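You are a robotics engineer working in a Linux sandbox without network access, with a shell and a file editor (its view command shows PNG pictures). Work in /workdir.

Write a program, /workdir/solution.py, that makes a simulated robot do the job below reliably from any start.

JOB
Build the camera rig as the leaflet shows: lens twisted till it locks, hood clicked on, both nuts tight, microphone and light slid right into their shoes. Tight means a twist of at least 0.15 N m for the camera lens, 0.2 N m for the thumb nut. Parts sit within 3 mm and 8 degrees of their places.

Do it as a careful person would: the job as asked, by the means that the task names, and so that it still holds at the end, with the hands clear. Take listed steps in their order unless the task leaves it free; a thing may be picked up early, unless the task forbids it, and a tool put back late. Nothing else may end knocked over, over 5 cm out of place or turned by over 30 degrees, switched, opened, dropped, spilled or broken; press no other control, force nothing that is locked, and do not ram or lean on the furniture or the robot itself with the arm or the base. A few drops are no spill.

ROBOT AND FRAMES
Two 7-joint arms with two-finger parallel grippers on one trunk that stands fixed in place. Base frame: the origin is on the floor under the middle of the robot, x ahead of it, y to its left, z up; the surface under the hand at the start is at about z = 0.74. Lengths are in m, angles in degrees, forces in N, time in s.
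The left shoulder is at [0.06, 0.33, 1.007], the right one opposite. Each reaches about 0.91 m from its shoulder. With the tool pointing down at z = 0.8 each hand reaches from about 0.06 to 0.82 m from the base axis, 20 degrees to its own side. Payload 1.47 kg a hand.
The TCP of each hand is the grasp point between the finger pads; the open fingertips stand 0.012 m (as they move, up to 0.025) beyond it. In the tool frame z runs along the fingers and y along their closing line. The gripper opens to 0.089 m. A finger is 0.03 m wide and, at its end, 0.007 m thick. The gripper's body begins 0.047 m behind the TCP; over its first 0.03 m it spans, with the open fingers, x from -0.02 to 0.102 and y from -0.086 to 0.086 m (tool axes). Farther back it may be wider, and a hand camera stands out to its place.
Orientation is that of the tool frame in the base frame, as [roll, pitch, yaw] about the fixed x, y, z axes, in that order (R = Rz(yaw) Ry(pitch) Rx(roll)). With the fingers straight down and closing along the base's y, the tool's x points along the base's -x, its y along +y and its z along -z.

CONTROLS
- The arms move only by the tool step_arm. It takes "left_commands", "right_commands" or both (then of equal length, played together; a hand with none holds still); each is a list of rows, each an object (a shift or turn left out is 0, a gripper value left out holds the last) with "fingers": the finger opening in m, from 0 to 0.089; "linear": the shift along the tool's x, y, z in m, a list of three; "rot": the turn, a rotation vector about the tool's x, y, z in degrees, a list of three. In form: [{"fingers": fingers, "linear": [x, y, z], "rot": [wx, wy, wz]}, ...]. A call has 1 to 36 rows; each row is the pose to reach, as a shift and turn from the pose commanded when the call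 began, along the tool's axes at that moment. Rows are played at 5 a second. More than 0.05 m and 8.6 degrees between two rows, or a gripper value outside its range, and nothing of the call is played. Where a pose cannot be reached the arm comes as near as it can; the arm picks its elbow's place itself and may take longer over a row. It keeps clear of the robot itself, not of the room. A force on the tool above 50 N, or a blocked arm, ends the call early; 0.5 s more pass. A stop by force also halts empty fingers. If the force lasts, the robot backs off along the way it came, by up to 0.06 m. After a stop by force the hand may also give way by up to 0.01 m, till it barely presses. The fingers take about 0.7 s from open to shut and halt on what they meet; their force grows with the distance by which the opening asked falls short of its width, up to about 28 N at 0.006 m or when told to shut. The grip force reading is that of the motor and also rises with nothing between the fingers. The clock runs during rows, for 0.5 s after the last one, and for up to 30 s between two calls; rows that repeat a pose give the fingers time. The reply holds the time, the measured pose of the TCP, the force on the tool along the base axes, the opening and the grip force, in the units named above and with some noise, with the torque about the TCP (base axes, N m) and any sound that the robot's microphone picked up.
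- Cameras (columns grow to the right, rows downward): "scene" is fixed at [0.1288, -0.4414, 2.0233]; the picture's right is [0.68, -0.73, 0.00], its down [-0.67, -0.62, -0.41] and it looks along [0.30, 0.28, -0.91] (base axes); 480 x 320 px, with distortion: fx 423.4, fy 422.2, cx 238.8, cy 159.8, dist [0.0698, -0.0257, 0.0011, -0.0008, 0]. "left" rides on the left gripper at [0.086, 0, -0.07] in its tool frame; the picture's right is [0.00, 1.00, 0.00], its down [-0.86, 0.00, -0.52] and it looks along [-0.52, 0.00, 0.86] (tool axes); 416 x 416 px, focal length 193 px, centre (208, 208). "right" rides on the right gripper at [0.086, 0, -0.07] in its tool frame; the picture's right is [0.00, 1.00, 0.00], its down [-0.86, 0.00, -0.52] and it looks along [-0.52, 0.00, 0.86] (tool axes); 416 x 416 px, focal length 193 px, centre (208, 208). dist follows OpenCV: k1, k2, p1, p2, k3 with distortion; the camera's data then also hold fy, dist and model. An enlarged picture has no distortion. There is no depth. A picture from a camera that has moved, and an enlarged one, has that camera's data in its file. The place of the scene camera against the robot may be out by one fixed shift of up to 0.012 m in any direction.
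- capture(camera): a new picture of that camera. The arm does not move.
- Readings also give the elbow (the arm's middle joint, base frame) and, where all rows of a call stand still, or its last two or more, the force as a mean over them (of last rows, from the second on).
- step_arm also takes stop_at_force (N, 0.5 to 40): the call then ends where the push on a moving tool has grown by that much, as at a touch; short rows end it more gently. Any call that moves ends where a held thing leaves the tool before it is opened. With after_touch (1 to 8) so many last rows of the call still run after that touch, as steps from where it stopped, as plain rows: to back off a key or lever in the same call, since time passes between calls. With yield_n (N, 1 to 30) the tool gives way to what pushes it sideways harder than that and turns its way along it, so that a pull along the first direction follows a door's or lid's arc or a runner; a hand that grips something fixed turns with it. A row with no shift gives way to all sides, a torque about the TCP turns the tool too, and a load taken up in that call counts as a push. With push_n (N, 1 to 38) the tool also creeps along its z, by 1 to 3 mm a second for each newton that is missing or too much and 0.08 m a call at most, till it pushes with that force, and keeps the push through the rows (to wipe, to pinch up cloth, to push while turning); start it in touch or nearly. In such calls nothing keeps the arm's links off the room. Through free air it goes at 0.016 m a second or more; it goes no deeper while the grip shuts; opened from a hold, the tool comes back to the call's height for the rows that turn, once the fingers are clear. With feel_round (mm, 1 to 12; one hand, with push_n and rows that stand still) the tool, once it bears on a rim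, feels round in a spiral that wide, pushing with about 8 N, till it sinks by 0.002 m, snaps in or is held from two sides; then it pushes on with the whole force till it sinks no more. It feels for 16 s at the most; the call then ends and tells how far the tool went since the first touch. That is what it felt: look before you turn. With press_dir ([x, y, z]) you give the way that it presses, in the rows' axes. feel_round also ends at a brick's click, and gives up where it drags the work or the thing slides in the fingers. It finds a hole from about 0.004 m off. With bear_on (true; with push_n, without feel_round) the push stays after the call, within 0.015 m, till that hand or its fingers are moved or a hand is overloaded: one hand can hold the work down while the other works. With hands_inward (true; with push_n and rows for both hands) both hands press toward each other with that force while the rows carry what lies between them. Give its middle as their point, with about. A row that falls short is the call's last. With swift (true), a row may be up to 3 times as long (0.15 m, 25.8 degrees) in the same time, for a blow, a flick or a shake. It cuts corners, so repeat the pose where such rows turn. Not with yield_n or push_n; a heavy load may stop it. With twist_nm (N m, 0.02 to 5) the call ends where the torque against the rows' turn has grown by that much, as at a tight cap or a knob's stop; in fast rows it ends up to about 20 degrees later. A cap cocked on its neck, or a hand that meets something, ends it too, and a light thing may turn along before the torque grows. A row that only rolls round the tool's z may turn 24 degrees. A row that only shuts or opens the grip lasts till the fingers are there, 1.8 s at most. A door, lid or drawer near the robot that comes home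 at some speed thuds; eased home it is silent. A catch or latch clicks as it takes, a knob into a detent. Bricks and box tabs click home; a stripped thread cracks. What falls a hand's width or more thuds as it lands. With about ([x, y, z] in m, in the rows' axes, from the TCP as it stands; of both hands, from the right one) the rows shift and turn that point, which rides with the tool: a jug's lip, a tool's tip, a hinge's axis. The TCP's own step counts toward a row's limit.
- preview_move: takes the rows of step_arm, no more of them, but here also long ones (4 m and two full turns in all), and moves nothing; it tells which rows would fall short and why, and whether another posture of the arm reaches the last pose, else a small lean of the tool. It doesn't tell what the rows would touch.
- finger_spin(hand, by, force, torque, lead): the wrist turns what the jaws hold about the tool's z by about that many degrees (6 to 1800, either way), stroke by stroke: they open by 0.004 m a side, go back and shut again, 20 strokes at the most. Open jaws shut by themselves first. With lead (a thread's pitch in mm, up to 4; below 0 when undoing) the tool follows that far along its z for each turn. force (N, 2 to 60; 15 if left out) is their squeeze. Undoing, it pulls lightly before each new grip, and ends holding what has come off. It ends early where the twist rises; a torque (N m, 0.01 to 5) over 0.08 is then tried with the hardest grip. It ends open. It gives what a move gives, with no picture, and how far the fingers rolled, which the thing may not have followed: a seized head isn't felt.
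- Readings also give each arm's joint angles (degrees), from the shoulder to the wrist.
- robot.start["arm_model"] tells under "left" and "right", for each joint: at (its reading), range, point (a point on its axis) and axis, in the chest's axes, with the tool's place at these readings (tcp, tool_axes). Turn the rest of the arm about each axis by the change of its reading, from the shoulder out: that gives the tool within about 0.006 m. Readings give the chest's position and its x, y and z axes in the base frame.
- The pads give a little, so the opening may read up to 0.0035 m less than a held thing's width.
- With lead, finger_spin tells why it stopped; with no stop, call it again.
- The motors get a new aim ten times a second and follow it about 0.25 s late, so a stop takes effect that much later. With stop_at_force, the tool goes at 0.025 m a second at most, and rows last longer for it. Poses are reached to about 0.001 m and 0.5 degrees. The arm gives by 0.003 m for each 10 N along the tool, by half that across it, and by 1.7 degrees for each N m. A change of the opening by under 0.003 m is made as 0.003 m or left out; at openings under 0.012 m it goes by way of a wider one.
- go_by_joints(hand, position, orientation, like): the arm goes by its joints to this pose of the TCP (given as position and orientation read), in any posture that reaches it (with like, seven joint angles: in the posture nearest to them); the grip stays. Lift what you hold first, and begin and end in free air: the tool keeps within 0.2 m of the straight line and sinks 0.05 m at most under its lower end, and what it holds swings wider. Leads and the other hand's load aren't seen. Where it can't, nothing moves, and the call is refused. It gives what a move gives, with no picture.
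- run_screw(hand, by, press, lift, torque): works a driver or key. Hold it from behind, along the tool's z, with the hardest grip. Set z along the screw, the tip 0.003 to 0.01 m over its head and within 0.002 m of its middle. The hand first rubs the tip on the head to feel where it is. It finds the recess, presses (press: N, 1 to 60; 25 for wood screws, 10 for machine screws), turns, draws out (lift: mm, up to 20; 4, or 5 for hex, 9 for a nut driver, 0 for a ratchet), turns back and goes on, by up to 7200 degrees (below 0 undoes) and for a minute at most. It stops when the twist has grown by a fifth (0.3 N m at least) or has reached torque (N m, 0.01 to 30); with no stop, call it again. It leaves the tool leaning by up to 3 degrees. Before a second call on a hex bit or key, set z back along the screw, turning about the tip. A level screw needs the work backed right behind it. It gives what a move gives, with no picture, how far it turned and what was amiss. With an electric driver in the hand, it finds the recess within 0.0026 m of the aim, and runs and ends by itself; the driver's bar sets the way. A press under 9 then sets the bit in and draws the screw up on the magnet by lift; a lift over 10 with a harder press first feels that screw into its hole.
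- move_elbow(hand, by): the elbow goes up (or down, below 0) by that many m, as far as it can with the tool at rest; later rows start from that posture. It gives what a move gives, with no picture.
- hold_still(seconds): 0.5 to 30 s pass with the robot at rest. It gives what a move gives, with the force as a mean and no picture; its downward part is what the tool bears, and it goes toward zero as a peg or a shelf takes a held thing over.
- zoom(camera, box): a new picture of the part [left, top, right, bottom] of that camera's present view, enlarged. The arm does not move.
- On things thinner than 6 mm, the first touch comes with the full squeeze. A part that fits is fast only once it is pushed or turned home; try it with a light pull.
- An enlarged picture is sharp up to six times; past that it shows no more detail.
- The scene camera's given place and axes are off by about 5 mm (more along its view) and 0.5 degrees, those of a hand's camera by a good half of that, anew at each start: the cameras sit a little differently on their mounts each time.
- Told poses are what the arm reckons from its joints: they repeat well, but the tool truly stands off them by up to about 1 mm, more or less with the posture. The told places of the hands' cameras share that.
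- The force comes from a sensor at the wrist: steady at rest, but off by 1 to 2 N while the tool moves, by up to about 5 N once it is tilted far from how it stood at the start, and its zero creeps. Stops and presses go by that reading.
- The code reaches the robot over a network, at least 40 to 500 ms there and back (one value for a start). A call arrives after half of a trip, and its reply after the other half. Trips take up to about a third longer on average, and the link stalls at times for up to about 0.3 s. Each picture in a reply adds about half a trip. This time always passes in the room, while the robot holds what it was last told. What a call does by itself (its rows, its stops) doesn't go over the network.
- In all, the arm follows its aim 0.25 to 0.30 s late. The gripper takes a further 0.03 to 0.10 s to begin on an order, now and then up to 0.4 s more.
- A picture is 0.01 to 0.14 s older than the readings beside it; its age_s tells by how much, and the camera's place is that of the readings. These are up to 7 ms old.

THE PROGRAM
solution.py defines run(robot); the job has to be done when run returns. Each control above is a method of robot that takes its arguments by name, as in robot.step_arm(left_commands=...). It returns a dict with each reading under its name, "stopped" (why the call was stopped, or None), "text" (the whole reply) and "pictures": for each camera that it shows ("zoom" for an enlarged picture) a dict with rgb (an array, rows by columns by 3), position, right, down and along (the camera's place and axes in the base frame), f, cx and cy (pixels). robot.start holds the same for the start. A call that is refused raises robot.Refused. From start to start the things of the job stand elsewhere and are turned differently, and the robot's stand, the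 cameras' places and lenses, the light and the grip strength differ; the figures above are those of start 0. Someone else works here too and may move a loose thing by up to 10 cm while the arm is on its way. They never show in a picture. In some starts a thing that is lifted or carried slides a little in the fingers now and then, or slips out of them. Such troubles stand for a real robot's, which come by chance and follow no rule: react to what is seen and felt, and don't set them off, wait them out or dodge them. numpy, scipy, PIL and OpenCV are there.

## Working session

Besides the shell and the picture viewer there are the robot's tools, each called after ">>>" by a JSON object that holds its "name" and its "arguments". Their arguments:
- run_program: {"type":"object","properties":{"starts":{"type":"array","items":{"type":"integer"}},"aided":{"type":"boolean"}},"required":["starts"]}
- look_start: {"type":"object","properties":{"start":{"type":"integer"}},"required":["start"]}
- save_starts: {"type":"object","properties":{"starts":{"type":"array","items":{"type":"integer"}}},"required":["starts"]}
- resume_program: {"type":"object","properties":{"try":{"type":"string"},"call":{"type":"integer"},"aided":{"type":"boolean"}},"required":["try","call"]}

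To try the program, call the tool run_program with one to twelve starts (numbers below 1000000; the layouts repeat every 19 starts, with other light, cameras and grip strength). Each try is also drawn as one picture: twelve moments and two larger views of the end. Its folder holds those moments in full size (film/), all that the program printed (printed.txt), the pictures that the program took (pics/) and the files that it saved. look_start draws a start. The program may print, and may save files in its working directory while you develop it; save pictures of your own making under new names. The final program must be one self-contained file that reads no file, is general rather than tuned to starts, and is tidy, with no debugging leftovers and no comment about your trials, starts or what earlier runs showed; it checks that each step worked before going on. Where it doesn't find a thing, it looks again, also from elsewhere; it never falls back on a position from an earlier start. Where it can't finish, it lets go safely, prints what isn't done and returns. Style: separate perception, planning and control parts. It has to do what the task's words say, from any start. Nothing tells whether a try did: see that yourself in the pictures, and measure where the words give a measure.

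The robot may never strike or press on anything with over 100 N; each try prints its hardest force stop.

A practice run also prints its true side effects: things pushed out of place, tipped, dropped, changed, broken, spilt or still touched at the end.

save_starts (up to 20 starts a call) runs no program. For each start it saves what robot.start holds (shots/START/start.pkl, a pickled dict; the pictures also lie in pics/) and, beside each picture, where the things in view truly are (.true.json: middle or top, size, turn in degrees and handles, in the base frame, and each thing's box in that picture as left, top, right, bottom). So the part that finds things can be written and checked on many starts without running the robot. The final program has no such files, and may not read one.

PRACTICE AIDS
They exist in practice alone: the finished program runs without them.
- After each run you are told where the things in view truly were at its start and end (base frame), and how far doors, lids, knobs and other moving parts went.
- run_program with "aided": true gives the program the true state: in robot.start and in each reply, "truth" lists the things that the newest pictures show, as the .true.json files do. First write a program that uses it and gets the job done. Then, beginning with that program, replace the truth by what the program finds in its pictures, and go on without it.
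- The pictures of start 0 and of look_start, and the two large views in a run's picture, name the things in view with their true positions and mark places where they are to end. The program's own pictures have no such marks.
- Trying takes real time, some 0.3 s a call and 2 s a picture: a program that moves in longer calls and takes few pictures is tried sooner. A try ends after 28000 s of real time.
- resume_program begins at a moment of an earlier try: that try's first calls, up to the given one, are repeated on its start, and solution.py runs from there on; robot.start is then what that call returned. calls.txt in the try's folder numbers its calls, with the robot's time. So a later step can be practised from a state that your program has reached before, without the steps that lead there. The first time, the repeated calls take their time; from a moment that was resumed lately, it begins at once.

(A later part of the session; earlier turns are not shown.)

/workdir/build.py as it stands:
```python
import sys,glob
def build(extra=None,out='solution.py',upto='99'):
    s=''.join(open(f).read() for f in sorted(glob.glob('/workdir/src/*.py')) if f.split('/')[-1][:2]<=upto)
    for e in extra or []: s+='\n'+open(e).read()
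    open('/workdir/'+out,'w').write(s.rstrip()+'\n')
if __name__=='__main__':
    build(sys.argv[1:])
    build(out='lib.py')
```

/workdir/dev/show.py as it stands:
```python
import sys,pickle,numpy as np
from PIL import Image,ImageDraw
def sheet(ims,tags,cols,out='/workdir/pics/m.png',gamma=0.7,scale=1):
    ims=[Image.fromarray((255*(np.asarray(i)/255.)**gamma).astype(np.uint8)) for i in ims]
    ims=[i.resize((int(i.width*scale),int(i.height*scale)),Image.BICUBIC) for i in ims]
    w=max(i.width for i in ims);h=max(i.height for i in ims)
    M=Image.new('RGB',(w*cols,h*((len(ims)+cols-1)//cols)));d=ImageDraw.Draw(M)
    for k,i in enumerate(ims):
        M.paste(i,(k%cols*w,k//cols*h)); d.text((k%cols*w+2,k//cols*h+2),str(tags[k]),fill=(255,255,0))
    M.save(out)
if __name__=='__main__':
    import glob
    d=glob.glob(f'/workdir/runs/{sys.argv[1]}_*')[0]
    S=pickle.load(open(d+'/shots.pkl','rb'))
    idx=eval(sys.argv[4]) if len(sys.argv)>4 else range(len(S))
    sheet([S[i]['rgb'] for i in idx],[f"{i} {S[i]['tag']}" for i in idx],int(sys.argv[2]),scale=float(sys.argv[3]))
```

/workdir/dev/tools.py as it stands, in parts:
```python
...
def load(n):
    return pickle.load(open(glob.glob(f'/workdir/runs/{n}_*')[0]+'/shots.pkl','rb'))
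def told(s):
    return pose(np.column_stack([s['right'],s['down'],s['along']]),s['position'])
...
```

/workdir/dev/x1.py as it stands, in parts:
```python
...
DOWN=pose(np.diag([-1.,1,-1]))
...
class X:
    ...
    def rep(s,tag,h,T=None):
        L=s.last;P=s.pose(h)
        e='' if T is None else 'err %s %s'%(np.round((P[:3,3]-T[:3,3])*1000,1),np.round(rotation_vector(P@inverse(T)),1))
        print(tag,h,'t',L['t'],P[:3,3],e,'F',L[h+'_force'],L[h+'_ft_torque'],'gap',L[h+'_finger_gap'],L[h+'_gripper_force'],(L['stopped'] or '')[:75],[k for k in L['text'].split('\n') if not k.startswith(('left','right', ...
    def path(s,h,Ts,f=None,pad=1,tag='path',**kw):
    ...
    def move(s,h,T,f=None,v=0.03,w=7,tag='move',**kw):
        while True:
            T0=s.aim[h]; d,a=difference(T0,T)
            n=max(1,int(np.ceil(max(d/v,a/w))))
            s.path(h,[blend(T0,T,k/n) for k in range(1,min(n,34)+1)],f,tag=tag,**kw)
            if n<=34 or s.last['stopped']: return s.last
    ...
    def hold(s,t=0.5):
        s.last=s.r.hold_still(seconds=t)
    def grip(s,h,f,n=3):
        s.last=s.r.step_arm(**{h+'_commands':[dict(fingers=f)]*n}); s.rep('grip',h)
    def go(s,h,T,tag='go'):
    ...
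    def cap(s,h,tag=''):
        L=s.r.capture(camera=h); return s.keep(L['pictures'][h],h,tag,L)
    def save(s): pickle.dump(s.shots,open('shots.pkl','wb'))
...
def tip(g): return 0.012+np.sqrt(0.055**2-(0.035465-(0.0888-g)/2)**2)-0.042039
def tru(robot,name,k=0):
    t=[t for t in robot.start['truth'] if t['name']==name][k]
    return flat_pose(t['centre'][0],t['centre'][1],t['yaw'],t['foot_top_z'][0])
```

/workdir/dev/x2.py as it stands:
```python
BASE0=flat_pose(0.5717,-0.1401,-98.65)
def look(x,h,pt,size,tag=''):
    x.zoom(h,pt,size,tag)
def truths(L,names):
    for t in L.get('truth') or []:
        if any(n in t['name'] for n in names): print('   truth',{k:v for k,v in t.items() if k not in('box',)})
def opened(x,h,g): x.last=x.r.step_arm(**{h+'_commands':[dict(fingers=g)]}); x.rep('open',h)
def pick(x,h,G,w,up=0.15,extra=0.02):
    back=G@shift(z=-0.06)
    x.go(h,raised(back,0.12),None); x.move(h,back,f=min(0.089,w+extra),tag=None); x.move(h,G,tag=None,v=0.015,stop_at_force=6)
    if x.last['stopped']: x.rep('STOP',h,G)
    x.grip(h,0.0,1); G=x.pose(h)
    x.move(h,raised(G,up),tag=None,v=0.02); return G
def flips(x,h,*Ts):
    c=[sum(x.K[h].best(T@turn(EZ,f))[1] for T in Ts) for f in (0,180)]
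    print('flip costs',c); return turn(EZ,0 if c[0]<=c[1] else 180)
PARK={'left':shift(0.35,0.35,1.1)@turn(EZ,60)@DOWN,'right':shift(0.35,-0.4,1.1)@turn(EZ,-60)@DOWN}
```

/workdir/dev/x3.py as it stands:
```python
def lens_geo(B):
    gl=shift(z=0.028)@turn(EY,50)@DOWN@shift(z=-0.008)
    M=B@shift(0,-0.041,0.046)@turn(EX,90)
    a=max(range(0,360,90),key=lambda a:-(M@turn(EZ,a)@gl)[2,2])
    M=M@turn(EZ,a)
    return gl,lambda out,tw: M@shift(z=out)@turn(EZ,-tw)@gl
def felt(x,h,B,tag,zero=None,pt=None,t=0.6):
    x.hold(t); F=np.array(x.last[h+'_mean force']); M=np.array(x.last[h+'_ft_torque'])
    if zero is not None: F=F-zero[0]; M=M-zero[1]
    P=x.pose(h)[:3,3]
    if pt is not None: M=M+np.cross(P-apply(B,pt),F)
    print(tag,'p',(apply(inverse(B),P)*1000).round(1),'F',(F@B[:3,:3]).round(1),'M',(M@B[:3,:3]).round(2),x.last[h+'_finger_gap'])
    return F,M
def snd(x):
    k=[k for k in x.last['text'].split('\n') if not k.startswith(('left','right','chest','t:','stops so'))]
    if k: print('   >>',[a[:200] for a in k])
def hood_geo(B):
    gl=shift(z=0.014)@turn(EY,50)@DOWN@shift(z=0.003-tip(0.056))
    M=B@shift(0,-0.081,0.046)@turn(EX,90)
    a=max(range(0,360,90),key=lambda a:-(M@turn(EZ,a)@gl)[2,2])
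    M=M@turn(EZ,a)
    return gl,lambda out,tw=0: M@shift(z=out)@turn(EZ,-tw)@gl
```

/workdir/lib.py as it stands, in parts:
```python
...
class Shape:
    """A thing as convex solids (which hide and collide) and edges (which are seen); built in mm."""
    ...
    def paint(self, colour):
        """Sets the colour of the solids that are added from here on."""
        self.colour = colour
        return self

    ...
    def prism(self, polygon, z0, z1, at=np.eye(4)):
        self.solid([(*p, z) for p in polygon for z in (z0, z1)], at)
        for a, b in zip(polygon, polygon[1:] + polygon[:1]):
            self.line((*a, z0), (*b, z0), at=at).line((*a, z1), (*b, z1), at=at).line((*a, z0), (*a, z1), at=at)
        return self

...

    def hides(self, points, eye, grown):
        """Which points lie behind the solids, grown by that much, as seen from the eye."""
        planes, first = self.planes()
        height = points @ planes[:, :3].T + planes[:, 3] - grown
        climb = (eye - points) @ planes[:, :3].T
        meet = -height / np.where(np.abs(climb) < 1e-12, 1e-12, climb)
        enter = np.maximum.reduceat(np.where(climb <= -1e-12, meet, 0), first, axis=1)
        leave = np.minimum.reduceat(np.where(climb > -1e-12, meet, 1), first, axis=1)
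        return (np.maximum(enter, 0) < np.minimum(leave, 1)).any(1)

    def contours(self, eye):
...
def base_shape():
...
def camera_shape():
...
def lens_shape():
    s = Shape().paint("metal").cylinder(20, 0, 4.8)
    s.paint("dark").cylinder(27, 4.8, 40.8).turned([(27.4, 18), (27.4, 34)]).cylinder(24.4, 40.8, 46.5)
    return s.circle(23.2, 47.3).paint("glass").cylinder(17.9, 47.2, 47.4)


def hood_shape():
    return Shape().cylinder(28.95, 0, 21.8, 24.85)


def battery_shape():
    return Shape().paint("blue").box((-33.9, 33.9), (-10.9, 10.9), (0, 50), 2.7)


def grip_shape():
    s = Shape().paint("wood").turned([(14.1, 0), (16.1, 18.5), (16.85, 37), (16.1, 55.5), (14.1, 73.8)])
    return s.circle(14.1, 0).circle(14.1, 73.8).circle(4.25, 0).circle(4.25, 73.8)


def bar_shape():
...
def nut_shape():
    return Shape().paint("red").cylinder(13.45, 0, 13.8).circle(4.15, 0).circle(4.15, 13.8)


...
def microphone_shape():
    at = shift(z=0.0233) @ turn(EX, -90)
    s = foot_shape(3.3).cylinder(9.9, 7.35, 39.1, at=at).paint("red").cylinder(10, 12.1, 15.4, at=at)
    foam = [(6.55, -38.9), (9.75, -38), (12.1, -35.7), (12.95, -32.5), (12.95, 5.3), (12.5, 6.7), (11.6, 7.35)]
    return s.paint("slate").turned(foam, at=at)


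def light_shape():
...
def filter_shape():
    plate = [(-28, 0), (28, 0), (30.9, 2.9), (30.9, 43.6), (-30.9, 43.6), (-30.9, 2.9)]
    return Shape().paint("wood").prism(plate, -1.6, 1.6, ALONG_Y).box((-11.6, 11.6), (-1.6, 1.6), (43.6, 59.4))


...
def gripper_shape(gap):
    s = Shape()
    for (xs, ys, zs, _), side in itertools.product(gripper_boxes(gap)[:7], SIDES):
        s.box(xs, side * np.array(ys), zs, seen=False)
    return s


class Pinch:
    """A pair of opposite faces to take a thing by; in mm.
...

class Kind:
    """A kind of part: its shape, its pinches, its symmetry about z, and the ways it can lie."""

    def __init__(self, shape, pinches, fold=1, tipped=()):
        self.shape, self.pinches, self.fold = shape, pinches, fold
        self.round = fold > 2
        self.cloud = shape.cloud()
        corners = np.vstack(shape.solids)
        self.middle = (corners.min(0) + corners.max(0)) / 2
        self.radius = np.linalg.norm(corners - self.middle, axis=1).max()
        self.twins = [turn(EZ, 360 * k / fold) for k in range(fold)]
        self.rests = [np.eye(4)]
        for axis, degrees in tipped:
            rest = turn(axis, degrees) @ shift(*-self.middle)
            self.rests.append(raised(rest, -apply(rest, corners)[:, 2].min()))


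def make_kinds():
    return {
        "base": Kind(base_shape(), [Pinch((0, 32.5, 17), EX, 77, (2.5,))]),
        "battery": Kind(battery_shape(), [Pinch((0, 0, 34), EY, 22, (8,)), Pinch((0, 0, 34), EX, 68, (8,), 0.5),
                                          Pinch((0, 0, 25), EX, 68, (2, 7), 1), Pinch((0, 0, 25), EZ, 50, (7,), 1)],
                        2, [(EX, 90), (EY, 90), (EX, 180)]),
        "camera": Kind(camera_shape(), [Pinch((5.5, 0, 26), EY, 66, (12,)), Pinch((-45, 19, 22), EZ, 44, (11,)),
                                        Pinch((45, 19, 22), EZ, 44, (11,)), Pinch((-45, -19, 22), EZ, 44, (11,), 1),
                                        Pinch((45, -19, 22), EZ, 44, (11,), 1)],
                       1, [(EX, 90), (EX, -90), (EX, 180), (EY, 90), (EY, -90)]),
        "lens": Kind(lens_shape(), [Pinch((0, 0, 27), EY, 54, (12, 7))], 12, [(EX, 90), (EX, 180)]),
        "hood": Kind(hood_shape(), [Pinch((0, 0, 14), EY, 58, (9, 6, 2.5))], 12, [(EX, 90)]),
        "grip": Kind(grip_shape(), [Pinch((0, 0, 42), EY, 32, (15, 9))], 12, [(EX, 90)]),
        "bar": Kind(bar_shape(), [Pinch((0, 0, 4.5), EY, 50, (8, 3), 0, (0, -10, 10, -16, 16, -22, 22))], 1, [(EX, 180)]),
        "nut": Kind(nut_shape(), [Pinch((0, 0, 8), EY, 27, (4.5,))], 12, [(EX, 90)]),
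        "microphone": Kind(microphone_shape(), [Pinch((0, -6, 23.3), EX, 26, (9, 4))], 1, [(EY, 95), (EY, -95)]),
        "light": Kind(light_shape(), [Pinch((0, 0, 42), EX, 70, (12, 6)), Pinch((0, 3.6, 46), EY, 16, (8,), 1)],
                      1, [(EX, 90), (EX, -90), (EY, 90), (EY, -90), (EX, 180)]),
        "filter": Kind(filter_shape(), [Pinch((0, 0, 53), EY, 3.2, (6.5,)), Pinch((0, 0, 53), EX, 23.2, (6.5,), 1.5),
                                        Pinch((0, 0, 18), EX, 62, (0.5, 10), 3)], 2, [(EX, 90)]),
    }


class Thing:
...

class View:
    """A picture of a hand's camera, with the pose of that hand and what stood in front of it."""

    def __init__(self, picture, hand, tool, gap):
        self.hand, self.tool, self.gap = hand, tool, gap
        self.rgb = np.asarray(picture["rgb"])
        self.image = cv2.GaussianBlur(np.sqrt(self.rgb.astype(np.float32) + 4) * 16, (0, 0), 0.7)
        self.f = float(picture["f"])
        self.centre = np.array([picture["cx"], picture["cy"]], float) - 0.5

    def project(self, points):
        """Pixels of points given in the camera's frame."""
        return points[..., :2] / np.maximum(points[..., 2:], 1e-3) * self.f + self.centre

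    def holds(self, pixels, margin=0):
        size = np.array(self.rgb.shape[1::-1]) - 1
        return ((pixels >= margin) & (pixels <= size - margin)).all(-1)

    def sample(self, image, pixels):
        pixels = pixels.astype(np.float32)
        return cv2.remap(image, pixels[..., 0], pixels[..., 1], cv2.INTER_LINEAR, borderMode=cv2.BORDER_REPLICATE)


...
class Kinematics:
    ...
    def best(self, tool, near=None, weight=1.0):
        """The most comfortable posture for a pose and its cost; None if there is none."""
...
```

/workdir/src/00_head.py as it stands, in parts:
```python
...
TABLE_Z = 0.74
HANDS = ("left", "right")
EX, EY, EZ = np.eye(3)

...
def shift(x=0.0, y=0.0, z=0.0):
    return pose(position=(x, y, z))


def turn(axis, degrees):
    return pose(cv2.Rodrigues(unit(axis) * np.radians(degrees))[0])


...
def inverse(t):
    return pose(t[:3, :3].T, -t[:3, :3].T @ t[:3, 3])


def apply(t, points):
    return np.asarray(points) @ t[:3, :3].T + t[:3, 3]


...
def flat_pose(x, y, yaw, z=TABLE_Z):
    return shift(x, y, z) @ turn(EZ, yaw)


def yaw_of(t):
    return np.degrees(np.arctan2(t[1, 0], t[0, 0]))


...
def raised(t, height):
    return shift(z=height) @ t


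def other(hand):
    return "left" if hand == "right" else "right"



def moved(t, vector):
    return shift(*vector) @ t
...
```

View /workdir/start0/pics/000_scene.png

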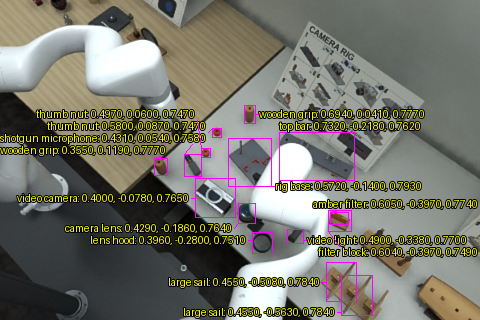

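```bash
cd /workdir && cat > dev/sh2.py <<'E'
import sys,pickle
sys.path.insert(0,'/workdir/dev')
from show import sheet
S=pickle.load(open(f'/workdir/runs/{sys.argv[1]}/shots.pkl','rb'))
idx=eval(sys.argv[4]) if len(sys.argv)>4 else range(len(S))
idx=[i for i in idx if isinstance(i,int)] if not isinstance(idx,range) else idx
sheet([S[i]['rgb'] for i in idx],[f"{i} {S[i]['tag']}" for i in idx],int(sys.argv[2]),scale=float(sys.argv[3]),gamma=1)
E
python3 dev/sh2.py 020_start5 4 0.9 "[i for i in range(len(S)) if S[i]['tag']=='survey']"; python3 -c "
import pickle
S=pickle.load(open('runs/020_start5/shots.pkl','rb'))
for t in S[0]['start_truth']: print({k:v for k,v in t.items() if k!='box'})
"
```

```text
{'name': 'rig base', 'centre': [0.714, -0.074, 0.793], 'size': [0.26, 0.105, 0.107], 'yaw': -87.0, 'tilt': 0, 'foot_top_z': [0.74, 0.847]}
{'name': 'video camera', 'centre': [0.522, -0.031, 0.765], 'size': [0.112, 0.068, 0.05], 'yaw': -98.0, 'tilt': 0, 'foot_top_z': [0.74, 0.79]}
{'name': 'battery pack', 'centre': [0.834, -0.331, 0.765], 'size': [0.068, 0.022, 0.05], 'yaw': -103.0, 'tilt': 0, 'foot_top_z': [0.74, 0.79]}
{'name': 'top bar', 'centre': [0.835, -0.111, 0.762], 'size': [0.25, 0.05, 0.016], 'yaw': -93.0, 'tilt': 0, 'foot_top_z': [0.754, 0.77]}
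{'name': 'wooden grip', 'centre': [0.612, -0.132, 0.777], 'size': [0.032, 0.03, 0.074], 'yaw': 6.0, 'tilt': 0, 'foot_top_z': [0.74, 0.814]}
{'name': 'wooden grip', 'centre': [0.619, -0.016, 0.777], 'size': [0.032, 0.03, 0.074], 'yaw': 92.0, 'tilt': 0, 'foot_top_z': [0.74, 0.814]}
{'name': 'shotgun microphone', 'centre': [0.503, 0.097, 0.758], 'size': [0.026, 0.078, 0.036], 'yaw': -43.0, 'tilt': 0, 'foot_top_z': [0.74, 0.777]}
{'name': 'video light', 'centre': [0.591, -0.33, 0.77], 'size': [0.07, 0.024, 0.06], 'yaw': 14.0, 'tilt': 0, 'foot_top_z': [0.74, 0.8]}
{'name': 'amber filter', 'centre': [0.704, -0.304, 0.774], 'size': [0.062, 0.003, 0.06], 'yaw': -111.0, 'tilt': 2, 'foot_top_z': [0.744, 0.804]}
{'name': 'camera lens', 'centre': [0.546, -0.141, 0.764], 'size': [0.054, 0.054, 0.048], 'yaw': -92.0, 'tilt': 0, 'foot_top_z': [0.74, 0.788]}
{'name': 'lens hood', 'centre': [0.521, -0.255, 0.751], 'size': [0.058, 0.058, 0.022], 'yaw': 164.0, 'tilt': 0, 'foot_top_z': [0.74, 0.762]}
{'name': 'thumb nut', 'centre': [0.585, 0.076, 0.747], 'size': [0.027, 0.027, 0.014], 'yaw': 48.0, 'tilt': 0, 'foot_top_z': [0.74, 0.754]}
{'name': 'thumb nut', 'centre': [0.58, 0.186, 0.747], 'size': [0.027, 0.027, 0.014], 'yaw': 171.0, 'tilt': 0, 'foot_top_z': [0.74, 0.754]}
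{'name': 'large sail', 'centre': [0.555, -0.459, 0.784], 'size': [0.041, 0.128, 0.053], 'yaw': -90.0, 'tilt': 0, 'foot_top_z': [0.758, 0.811]}
{'name': 'large sail', 'centre': [0.555, -0.514, 0.784], 'size': [0.041, 0.128, 0.053], 'yaw': -90.0, 'tilt': 0, 'foot_top_z': [0.758, 0.811]}
{'name': 'filter block', 'centre': [0.703, -0.303, 0.749], 'size': [0.084, 0.036, 0.018], 'yaw': -111.0, 'tilt': 0, 'foot_top_z': [0.74, 0.758]}
```

View /workdir/pics/m.png

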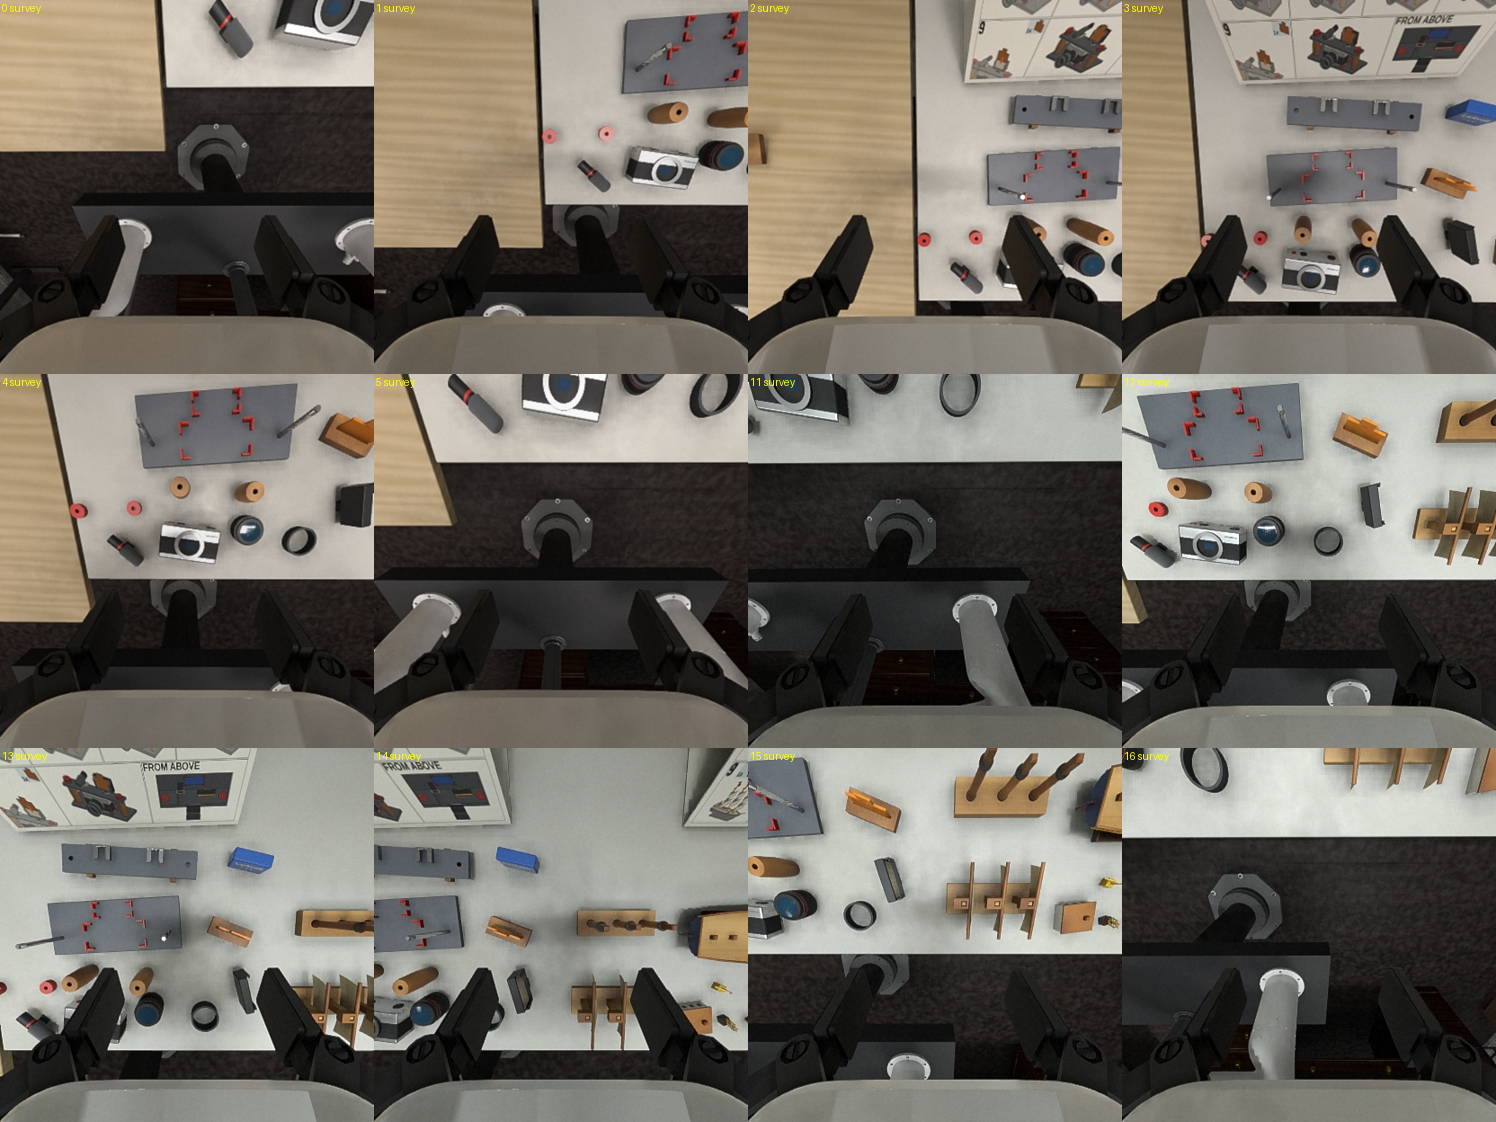

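```bash
cd /workdir && cat > dev/e10.py <<'E'
def run(robot):
    x=X(robot)
    B=tru(robot,'rig base'); print(B[:3,3],yaw_of(B))
    g=shift(0,0.0325,0.0145+tip(0.077))@turn(EZ,90)@DOWN
    N=B@turn(EZ,180)
    c=[(x.K[h].best(B@g@turn(EZ,f))[1]+x.K[h].best(N@g@turn(EZ,f))[1],h,f) for h in HANDS for f in (0,180)]
    print(c); _,h,f=min(c); g=g@turn(EZ,f)
    x.go(other(h),PARK[other(h)],None)
    G=B@g
    x.go(h,raised(G,0.2),None); x.move(h,raised(G,0.02),f=0.089,tag=None); x.cap(h); x.move(h,G,v=0.005,stop_at_force=6)
    x.grip(h,0.0,1)
    x.move(h,raised(G,0.2),v=0.02); x.hold(); x.rep('up',h); x.cap(h)
    x.go(h,raised(N@g,0.2)); x.cap(h)
    x.move(h,raised(N@g,0.015),v=0.02); x.move(h,raised(N@g,-0.003),v=0.004,stop_at_force=6)
    opened(x,h,0.089); x.move(h,raised(N@g,0.2)); x.cap(h)
    x.save()
E
python3 build.py dev/start0.py dev/x1.py dev/x2.py dev/x3.py dev/e10.py
```

```text
(no output)
```

>>> {"name": "run_program", "arguments": {"starts": [2], "aided": true}}

```text
start 2: the program ran to its end; ended at 26 s after 16 calls; force stops 0; side effects: none; picture: runs/021_start2/film.png
truly, at the start (base frame, m): rig base middle [0.6, -0.029, 0.793], turned 88.0 degrees; video camera middle [0.417, 0.074, 0.765], turned -174.0 degrees; battery pack middle [0.477, -0.161, 0.765], turned 2.0 degrees; top bar middle [0.747, -0.1, 0.762], turned -91.0 degrees; wooden grip middle [0.35, 0.155, 0.777], turned 114.0 degrees; wooden grip middle [0.459, 0.164, 0.777], turned 64.0 degrees; shotgun microphone middle [0.373, 0.242, 0.758], turned 6.0 degrees; video light middle [0.5, -0.214, 0.77], turned 17.0 degrees; amber filter middle [0.577, -0.246, 0.774], turned -98.0 degrees; camera lens middle [0.398, -0.024, 0.764], turned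 0.0 degrees; lens hood middle [0.377, -0.228, 0.751], turned 44.0 degrees; thumb nut middle [0.543, 0.177, 0.747], turned -97.0 degrees; thumb nut middle [0.6, 0.153, 0.747], turned -100.0 degrees; large sail middle [0.455, -0.358, 0.784], turned -90.0 degrees; large sail middle [0.455, -0.413, 0.784], turned -90.0 degrees; filter block middle [0.576, -0.246, 0.749], turned -98.0 degrees
truly, at the end (base frame, m): rig base middle [0.604, -0.029, 0.793], turned -92.0 degrees; video camera middle [0.417, 0.074, 0.765], turned -174.0 degrees; battery pack middle [0.477, -0.161, 0.765], turned 2.0 degrees; top bar middle [0.747, -0.1, 0.762], turned -91.0 degrees; wooden grip middle [0.35, 0.155, 0.777], turned 114.0 degrees; wooden grip middle [0.459, 0.164, 0.777], turned 64.0 degrees; shotgun microphone middle [0.373, 0.242, 0.758], turned 6.0 degrees; video light middle [0.5, -0.214, 0.77], turned 17.0 degrees; amber filter middle [0.577, -0.246, 0.774], turned -98.0 degrees; camera lens middle [0.398, -0.024, 0.764], turned 0.0 degrees; lens hood middle [0.377, -0.228, 0.751], turned 44.0 degrees; thumb nut middle [0.543, 0.177, 0.747], turned -97.0 degrees; thumb nut middle [0.6, 0.153, 0.747], turned -100.0 degrees; bar rest middle [0.747, -0.1, 0.747], turned -91.0 degrees; rig leaflet middle [0.895, -0.036, 0.873], turned -90.0 degrees; filter block middle [0.576, -0.246, 0.749], turned -98.0 degrees
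[ 0.6   -0.029  0.74 ] 88.0
[(np.float64(0.06372328358554757), 'left', 0), (np.float64(0.030030472372641573), 'left', 180), (np.float64(0.0578561071475034), 'right', 0), (np.float64(0.03290304366417778), 'right', 180)]
move left t 8.3 [ 0.5675 -0.0276  0.7711] err [-0.   0.3  0.3] [-0.   0.   0.1] F [0.3, 0.2, 0.1] [-0.03, 0.05, 0.0] gap 0.0888 0.1  
grip left t 9.9 [ 0.5673 -0.0281  0.7712]  F [-0.1, 1.6, 1.7] [-0.7, 0.06, -0.12] gap 0.0769 27.4  
move left t 12.9 [ 0.5675 -0.0277  0.9706] err [-0.   0.2 -0.2] [ 0.   0.4 -0. ] F [-0.1, 0.1, -7.8] [-0.01, 0.25, 0.01] gap 0.0769 27.7  
up left t 14.0 [ 0.5676 -0.0276  0.9707]  F [-0.1, 0.1, -7.8] [-0.01, 0.24, 0.0] gap 0.0769 27.7  
go left t 18.4 [ 0.6331 -0.0304  0.9706] err [ 0.6 -0.3 -0.2] [ 0.3  0.1 -0.4] F [0.2, 0.2, -7.7] [-0.06, -0.27, 0.01] gap 0.0769 27.9  
   dq [ 1.3  0.8 -2.6 -1.4  1.6  0.8 -1.1] [29. 48.  7. 46. -5. 86. 32.]
move left t 21.4 [ 0.6322 -0.0297  0.7866] err [-0.3  0.4  0.8] [0.  0.2 0. ] F [0.8, 1.5, -4.9] [-0.31, -0.01, -0.06] gap 0.0769 27.5  
move left t 22.5 [ 0.6325 -0.0303  0.7856] err [ 0.  -0.2 17.8] [ 0.   0.4 -0.1] F [-0.1, 0.1, -7.7] [-0.06, -0.24, 0.0] gap 0.0769 27.6 stopped in row 2 (left hand): the force on the tool changed by as much as w 
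open left t 23.5 [ 0.6328 -0.03    0.7867]  F [0.1, 0.3, 0.1] [-0.05, 0.02, 0.0] gap 0.0888 0.1  
move left t 25.9 [ 0.632  -0.0299  0.9715] err [-0.5  0.2  0.7] [-0.1  0.1 -0.1] F [0.0, 0.0, 0.0] [-0.01, 0.0, 0.01] gap 0.0888 0.2
```

```bash
cd /workdir && ls runs/021_start2 && cut -c1-420 runs/021_start2/calls.txt | tail -7; cat runs/*/calls.txt | grep -o "stopped.*" | sed 's/[0-9.]\+/N/g' | sort | uniq -c | sort -rn | cut -c1-400 | head; python3 dev/sh2.py 021_start2 4 0.9
```

```text
calls.txt
film
film.png
pics
printed.txt
shots.pkl
solution.py
10 18.4 s go_by_joints
11 18.5 s capture
12 21.4 s step_arm
13 22.5 s step_arm
14 23.5 s step_arm
15 25.9 s step_arm
16 26.0 s capture
```

View /workdir/pics/m.png

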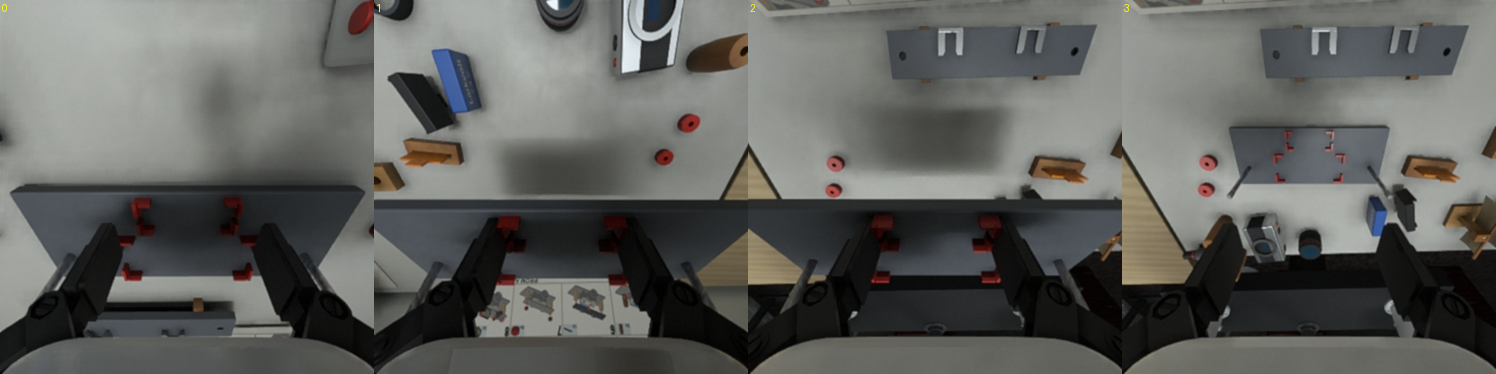

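```bash
cd /workdir && cp -r src dev/src_old && python3 - <<'E'
import re
p='src/10_shape.py'; s=open(p).read()
s=s.replace('''    def hides(self, points, eye, grown):
        """Which points lie behind the solids, grown by that much, as seen from the eye."""
        planes, first = self.planes()
        height = points @ planes[:, :3].T + planes[:, 3] - grown
        climb = (eye - points) @ planes[:, :3].T
        meet = -height / np.where(np.abs(climb) < 1e-12, 1e-12, climb)
        enter = np.maximum.reduceat(np.where(climb <= -1e-12, meet, 0), first, axis=1)
        leave = np.minimum.reduceat(np.where(climb > -1e-12, meet, 1), first, axis=1)
        return (np.maximum(enter, 0) < np.minimum(leave, 1)).any(1)
''','''    def crossings(self, points, eyes, grown=0.0):
        """For each point and solid, how far along the line to the eye it leaves the solid; 0 if it misses."""
        planes, first = self.planes()
        height = (points @ planes[:, :3].T + planes[:, 3] - grown).astype(np.float32)
        climb = ((eyes - points) @ planes[:, :3].T).astype(np.float32)
        meet = -height / np.where(np.abs(climb) < 1e-9, 1e-9, climb)
        enter = np.maximum.reduceat(np.where(climb <= -1e-9, meet, 0), first, axis=1)
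        leave = np.minimum.reduceat(np.where(climb > -1e-9, meet, 1), first, axis=1)
        return np.where(np.maximum(enter, 0) < np.minimum(leave, 1), leave, 0)

    def hides(self, points, eye, grown):
        """Which points lie behind the solids, grown by that much, as seen from the eye."""
        corners = np.vstack(self.solids)
        ray = np.where(eye == points, 1e-9, eye - points)
        ends = np.stack([corners.min(0) - abs(grown) - points, corners.max(0) + abs(grown) - points]) / ray
        hidden = np.maximum(ends.min(0).max(1), 0) < np.minimum(ends.max(0).min(1), 1)
        if hidden.any():
            hidden[hidden] = self.crossings(points[hidden], eye, grown).any(1)
        return hidden
''')
open(p,'w').write(s)
p='src/15_things.py'; s=open(p).read()
s=s.replace('return Shape().paint("wood").prism(plate','return Shape().paint("amber").prism(plate')
i=s.index('class Kind:')
s=s[:i]+'''class Kind:
    """A kind of part: its shape, its pinches, its symmetry about z, and the ways it can rest.

    The first rest is the one it is laid out in, on a holder of that height if it has one.
    """

    def __init__(self, shape, pinches, fold=1, tipped=(), holder=0.0):
        self.shape, self.pinches, self.fold = shape, pinches, fold
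        self.round = fold > 2
        self.cloud = shape.cloud()
        corners = np.vstack(shape.solids)
        self.middle = (corners.min(0) + corners.max(0)) / 2
        self.radius = np.linalg.norm(corners - self.middle, axis=1).max()
        self.twins = [turn(EZ, 360 * k / fold) for k in range(fold)]
        self.rests = [shift(z=holder)]
        for axis, degrees in tipped:
            rest = turn(axis, degrees) @ shift(*-self.middle)
            self.rests.append(raised(rest, -apply(rest, corners)[:, 2].min()))


def make_kinds():
    return {
        "base": Kind(base_shape(), [Pinch((0, 30.5, 17), EX, 77, (3.4,))]),
        "battery": Kind(battery_shape(), [Pinch((0, 0, 34), EY, 22, (8,)), Pinch((0, 0, 34), EX, 68, (8,), 0.5),
                                          Pinch((0, 0, 25), EX, 68, (2, 7), 1), Pinch((0, 0, 25), EZ, 50, (7,), 1)],
                        2, [(EX, 90), (EY, 90)]),
        "camera": Kind(camera_shape(), [Pinch((5.5, 0, 26), EY, 66, (12,)), Pinch((-45, 19, 22), EZ, 44, (11,)),
                                        Pinch((45, 19, 22), EZ, 44, (11,)), Pinch((-45, -19, 22), EZ, 44, (11,), 1),
                                        Pinch((45, -19, 22), EZ, 44, (11,), 1)],
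                       1, [(EX, 90), (EX, -90), (EX, 180), (EY, 90), (EY, -90)]),
        "lens": Kind(lens_shape(), [Pinch((0, 0, 27), EY, 54, (12, 7))], 12, [(EX, 90), (EX, 180)]),
        "hood": Kind(hood_shape(), [Pinch((0, 0, 14), EY, 58, (9, 6, 2.5))], 12, [(EX, 90)]),
        "grip": Kind(grip_shape(), [Pinch((0, 0, 42), EY, 32, (15, 9))], 12, [(EX, 90)]),
        "bar": Kind(bar_shape(), [Pinch((0, 0, 4.5), EY, 50, (8, 3), 0, (0, -10, 10, -16, 16, -22, 22))],
                    1, [(EX, 0), (EX, 180)], 0.014),
        "nut": Kind(nut_shape(), [Pinch((0, 0, 8), EY, 27, (4.5,))], 12, [(EX, 90)]),
        "microphone": Kind(microphone_shape(), [Pinch((0, -6, 23.3), EX, 26, (9, 4))], 1, [(EY, 95), (EY, -95)]),
        "light": Kind(light_shape(), [Pinch((0, 0, 42), EX, 70, (12, 6)), Pinch((0, 3.6, 46), EY, 16, (8,), 1)],
                      1, [(EX, 90), (EX, -90), (EY, 90), (EY, -90), (EX, 180)]),
        "filter": Kind(filter_shape(), [Pinch((0, 0, 53), EY, 3.2, (6.5,)), Pinch((0, 0, 53), EX, 23.2, (6.5,), 1.5),
                                        Pinch((0, 0, 18), EX, 62, (0.5, 10), 3)], 2, [(EX, 90)], 0.004),
    }


class Thing:
    """One part and what is known of it.

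    Its seat is its place on its host, the part that takes it. Its carrier is the hand that holds it, the
    host it is fitted to, or None on the table; local is its pose on that carrier, None while it is lost.
    """

    def __init__(self, name, kind, host=None, seat=None):
        self.name, self.kind, self.host, self.seat = name, kind, host, seat
        self.carrier, self.local = None, None

    @property
    def pose(self):
        return self.local if self.carrier is None else self.carrier.pose @ self.local

    @property
    def fitted(self):
        return isinstance(self.carrier, Thing)

    def put(self, where, carrier=None):
        self.carrier = carrier
        self.local = where if carrier is None else inverse(carrier.pose) @ where

    def root(self):
        return self.carrier.root() if self.fitted else self

    def middle(self):
        return apply(self.pose, self.kind.middle)

    def cloud(self):
        return apply(self.pose, self.kind.cloud)

    def goal(self):
        return self.host.pose @ self.seat


class Hand:
    """One arm's last readings; aim is the pose that it was last told."""

    def __init__(self, name):
        self.name, self.side = name, 1 if name == "left" else -1
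        self.pose = self.aim = self.joints = self.gap = self.other = None


class World:
    """All that is known: hands, parts, points on other things (clutter) and points of bare table.

    On the base, x runs along it and -y is the lens side.
    """

    def __init__(self):
        self.hands = left, right = Hand("left"), Hand("right")
        left.other, right.other = right, left
        self.clutter, self.bare = np.zeros((0, 3)), np.zeros((0, 2))
        kinds, self.things = make_kinds(), {}
        for name, host, seat in [
                ("base", None, None),
                ("battery", "base", shift(0, 0.0325, 0.013)),
                ("camera", "base", shift(0, 0.0045, 0.046) @ turn(EX, 90)),
                ("lens", "camera", shift(z=0.0452)),
                ("hood", "lens", shift(z=0.041)),
                ("left grip", "base", shift(-0.108, -0.0175, 0.013)),
                ("right grip", "base", shift(0.108, -0.0175, 0.013)),
                ("bar", "base", shift(0, -0.0175, 0.087)),
                ("left nut", "base", shift(-0.108, -0.0175, 0.096)),
                ("right nut", "base", shift(0.108, -0.0175, 0.096)),
                ("microphone", "bar", shift(-0.048, 0.0071, 0.009)),
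                ("light", "bar", shift(0.048, 0.0107, 0.009)),
                ("filter", "light", shift(0, -0.0065, 0.017))]:
            self.things[name] = Thing(name, kinds[name.split()[-1]], self.things.get(host), seat)
        self.base = self.things["base"]

    def known(self):
        return [thing for thing in self.things.values() if thing.local is not None]

    def loose(self):
        return [thing for thing in self.known() if thing.carrier is None]

    def load(self, hand):
        return next((thing for thing in self.things.values() if thing.carrier is hand), None)
'''
open(p,'w').write(s)
p='src/00_head.py'; s=open(p).read()
s=s.replace('''def other(hand):
    return "left" if hand == "right" else "right"



''','').replace('HANDS = ("left", "right")\n','')
open(p,'w').write(s)
p='src/30_vision.py'; s=open(p).read()
i=s.index('class View:'); j=s.index('    def project(self, points):')
s=s[:i]+'''def camera_pose(picture):
    axes = np.column_stack([picture["right"], picture["down"], picture["along"]])
    return pose(Rotation.from_matrix(axes).as_matrix(), picture["position"])


class View:
    """A picture of a hand's camera. told is the camera's pose as the robot gives it; grippers are the
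    shapes and poses of the hands when it was taken."""

    def __init__(self, picture, hand, grippers):
        self.hand, self.grippers, self.told = hand, grippers, camera_pose(picture)
        self.rgb = np.asarray(picture["rgb"])
        self.image = cv2.GaussianBlur(np.sqrt(self.rgb.astype(np.float32) + 4) * 16, (0, 0), 0.7)
        self.f = float(picture["f"])
        self.centre = np.array([picture["cx"], picture["cy"]], float) - 0.5

    @property
    def camera(self):
        return self.told @ self.hand.flaw

'''+s[j:]
open(p,'w').write(s)
p='src/15_things.py'; s=open(p).read()
s=s.replace('''    """One arm's last readings; aim is the pose that it was last told."""''','''    """One arm's last readings. aim is the pose it was last told, mount the told place of its camera in the
    tool frame, and flaw how the camera truly sits against that."""''').replace("self.pose = self.aim = self.joints = self.gap = self.other = None\n","self.pose = self.aim = self.joints = self.gap = self.mount = self.other = None\n        self.flaw = np.eye(4)\n")
open(p,'w').write(s)
E
python3 build.py
cat > dev/ds.py <<'E'
import sys,pickle,glob,time
sys.path.insert(0,'/workdir'); sys.path.insert(0,'/workdir/dev')
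from lib import *
from show import sheet
np.set_printoptions(precision=4,suppress=True,linewidth=200)
NAMES={'rig base':'base','video camera':'camera','battery pack':'battery','top bar':'bar','wooden grip':'grip','shotgun microphone':'microphone','video light':'light','amber filter':'filter','camera lens':'lens','lens hood':'hood','thumb nut':'nut'}
def set_truth(W,truth):
    used=set()
    for t in truth:
        k=NAMES.get(t['name'])
        if not k: continue
        n=k if k in W.things else ('left '+k if 'left '+k not in used else 'right '+k)
        used.add(n)
        P=flat_pose(t['centre'][0],t['centre'][1],t['yaw'],t['foot_top_z'][0])
        m=W.things[n].kind.middle
        W.things[n].put(P@shift(-m[0],-m[1]))
def dataset(d):
    S=pickle.load(open(f'/workdir/runs/{d}/shots.pkl','rb'))
    W=World(); V=[]
    for s in S:
        h=W.hands[s['hand']=='right']
        v=View(s,h,[(gripper_shape(s['gaps'][k]),s['tools'][k]) for k in ('left','right')]); v.tag=s['tag']; v.q=s['q']
        h.mount=inverse(s['tools'][h.name])@v.told
        V.append(v)
    T=World(); set_truth(T,S[0]['start_truth'])
    return W,V,T
SETS=[d.split('/')[-1] for d in sorted(glob.glob('/workdir/runs/020_*'))]
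E
cat > dev/col.py <<'E'
from ds import *
def table_colour(v):
    im=v.rgb[:345].reshape(-1,3).astype(float); b=im.mean(1)
    grey=(im.max(1)-im.min(1))<0.17*b
    k=grey&(b>0.7*np.percentile(b[grey],97))
    return np.median(im[k],0)
rows={}
for d in SETS:
    W,V,T=dataset(d)
    print(d,[table_colour(v).round().astype(int).tolist() for v in V if v.tag=='survey'][1:11:3], W.hands[0].mount[:3,3])
    for v in V:
        if v.tag!='survey': continue
        n=(cv2.GaussianBlur(v.rgb.astype(np.float32),(0,0),0.8)+8)/(table_colour(v)+8)
        eye=v.camera[:3,3]
        for t in T.known():
            c=apply(inverse(v.camera),t.middle()); 
            if c[2]<0.1: continue
            u=v.project(c); r=int(v.f*t.kind.radius/c[2]*1.5)
            if not(0<u[0]<416 and 0<u[1]<235): continue
            X,Y=np.meshgrid(np.arange(-r,r+1)+int(u[0]),np.arange(-r,r+1)+int(u[1]))
            far=apply(inverse(t.pose)@v.camera,np.stack([(X-v.centre[0])/v.f,(Y-v.centre[1])/v.f,0*X+1],-1).reshape(-1,3)*0.7)
            e=apply(inverse(t.pose),eye)
            hid=t.kind.shape.hides(far,e,0); lab=np.full(len(far),'',dtype='U8')
            if not hid.any(): continue
            lab[hid]=np.array(t.kind.shape.paints)[t.kind.shape.crossings(far[hid],e).argmax(1)]
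            lab=lab.reshape(X.shape)
            for p in set(t.kind.shape.paints):
                m=ndimage.binary_erosion(lab==p,iterations=1 if p in('red','amber') or t.name=='hood' else 2)&(X>=0)&(X<416)&(Y>=0)&(Y<235)
                px=n[Y[m],X[m]]
                rows.setdefault((p,t.name.split()[-1]),[]).append(px[np.random.permutation(len(px))[:150]])
        g=np.stack(np.meshgrid(np.arange(0.45,0.8,0.01),np.arange(-0.33,0.15,0.01),[0.74]),-1).reshape(-1,3)
        u=v.project(apply(inverse(v.camera),g)); k=v.holds(u)&(u[:,1]<235)
        for t in T.known(): k[k]=~t.kind.shape.hides(apply(inverse(t.pose),g[k]),apply(inverse(t.pose),eye),0.005)
        rows.setdefault(('table',''),[]).append(n[u[k,1].round().astype(int),u[k,0].round().astype(int)])
for k in sorted(rows):
    a=np.vstack(rows[k])
    if not len(a): continue
    L=np.log(a); f=np.column_stack([np.log(a.mean(1)),L[:,0]-L[:,1],L[:,2]-L[:,1]])
    print('%-22s'%' '.join(k),len(a),*[np.percentile(f[:,i],[5,25,50,75,95]).round(2) for i in range(3)])
E
cd dev && time python3 col.py
```

```text
020_start11 [[164, 159, 145], [161, 156, 142], [175, 167, 150], [196, 188, 169]] [ 0.0862 -0.0009 -0.0706]
020_start12 [[167, 162, 146], [170, 164, 148], [150, 147, 134], [161, 157, 143]] [ 0.0861  0.0009 -0.0697]
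020_start14 [[149, 148, 142], [135, 135, 128], [169, 165, 152], [155, 152, 139]] [ 0.0863  0.0004 -0.0695]
020_start16 [[150, 154, 148], [142, 146, 141], [158, 159, 149], [154, 154, 145]] [ 0.0869  0.0001 -0.0698]
020_start18 [[185, 178, 167], [196, 189, 176], [201, 194, 179], [199, 192, 178]] [ 0.0867  0.0008 -0.0686]
020_start2 [[150, 153, 149], [155, 158, 153], [168, 166, 160], [166, 164, 158]] [ 0.086  -0.0009 -0.07  ]
020_start3 [[150, 141, 128], [166, 156, 141], [152, 147, 135], [140, 135, 124]] [ 0.0858 -0.0003 -0.0701]
020_start5 [[186, 180, 170], [184, 178, 169], [200, 203, 195], [198, 201, 193]] [ 0.0867 -0.0005 -0.0702]
020_start6 [[165, 162, 153], [160, 157, 148], [195, 191, 184], [189, 185, 179]] [ 0.0853  0.0001 -0.0702]
020_start9 [[157, 155, 150], [150, 148, 143], [151, 153, 149], [142, 144, 140]] [ 0.0859 -0.0002 -0.0704]
amber filter           5305 [-0.98 -0.78 -0.65 -0.45 -0.22] [0.28 0.37 0.44 0.49 0.53] [-0.97 -0.81 -0.65 -0.45 -0.25]
blue battery           6000 [-1.04 -0.7  -0.48 -0.37 -0.22] [-0.45 -0.34 -0.24 -0.15 -0.05] [0.14 0.3  0.42 0.5  0.56]
dark camera            7529 [-1.34 -1.13 -1.06 -0.96 -0.36] [-0.26 -0.03 -0.01 -0.    0.01] [0.01 0.03 0.04 0.06 0.27]
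dark hood              7022 [-2.01 -1.65 -1.19 -0.8  -0.36] [-0.04 -0.02 -0.01 -0.    0.01] [-0.03  0.    0.02  0.04  0.05]
dark lens              7950 [-1.97 -1.66 -1.29 -0.96 -0.63] [-0.05 -0.02  0.    0.06  0.27] [-0.04 -0.    0.02  0.04  0.07]
dark light             6300 [-1.53 -1.25 -1.01 -0.81 -0.66] [-0.03 -0.02 -0.01  0.    0.03] [-0.03 -0.    0.03  0.04  0.05]
dark microphone        3931 [-1.6  -1.36 -1.13 -0.93 -0.69] [-0.03 -0.02 -0.01  0.01  0.19] [-0.02  0.    0.03  0.04  0.05]
glass lens             6819 [-1.27 -1.1  -1.05 -0.9   0.12] [-0.6  -0.54 -0.47 -0.27 -0.04] [0.07 0.19 0.26 0.27 0.29]
metal bar              6113 [-1.09 -0.67 -0.51 -0.34  0.04] [-0.04 -0.03 -0.02 -0.01 -0.  ] [-0.    0.01  0.03  0.05  0.08]
metal base             3577 [-1.05 -0.87 -0.67 -0.45 -0.06] [-0.05 -0.03 -0.02 -0.    0.04] [-0.    0.02  0.04  0.07  0.1 ]
metal camera           8250 [-1.18 -0.36 -0.02  0.24  0.41] [-0.04 -0.02 -0.02 -0.01  0.01] [-0.01  0.01  0.04  0.05  0.07]
panel light            1505 [-1.05 -0.79 -0.67 -0.6  -0.52] [0.01 0.03 0.05 0.07 0.09] [-0.17 -0.13 -0.11 -0.09 -0.03]
red base               5702 [-1.34 -0.96 -0.71 -0.55 -0.38] [0.08 0.35 0.58 0.86 1.23] [-0.06  0.    0.03  0.05  0.08]
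red microphone         182 [-1.23 -0.93 -0.73 -0.59 -0.31] [0.02 0.43 0.59 0.73 0.89] [-0.04 -0.02 -0.    0.01  0.03]
red nut                11000 [-1.08 -0.61 -0.47 -0.32 -0.07] [0.22 0.5  0.67 0.86 1.09] [-0.07 -0.04 -0.01  0.    0.02]
slate bar              8100 [-0.82 -0.62 -0.55 -0.51 -0.43] [-0.05 -0.05 -0.04 -0.03 -0.02] [0.07 0.08 0.09 0.1  0.11]
slate base             6300 [-0.65 -0.53 -0.47 -0.4  -0.31] [-0.04 -0.04 -0.03 -0.03 -0.01] [0.06 0.07 0.08 0.09 0.1 ]
slate microphone       5207 [-1.14 -0.91 -0.8  -0.73 -0.56] [-0.04 -0.03 -0.02 -0.01 -0.  ] [0.01 0.04 0.05 0.06 0.07]
table                  56072 [-0.36 -0.12 -0.02  0.03  0.07] [-0.01 -0.   -0.    0.    0.03] [-0.03 -0.01 -0.    0.01  0.01]
wood grip              12000 [-1.18 -0.94 -0.73 -0.37 -0.21] [0.18 0.25 0.28 0.31 0.34] [-0.43 -0.36 -0.3  -0.24 -0.15]
real	0m15.786s
user	0m24.469s
sys	0m0.855s
```

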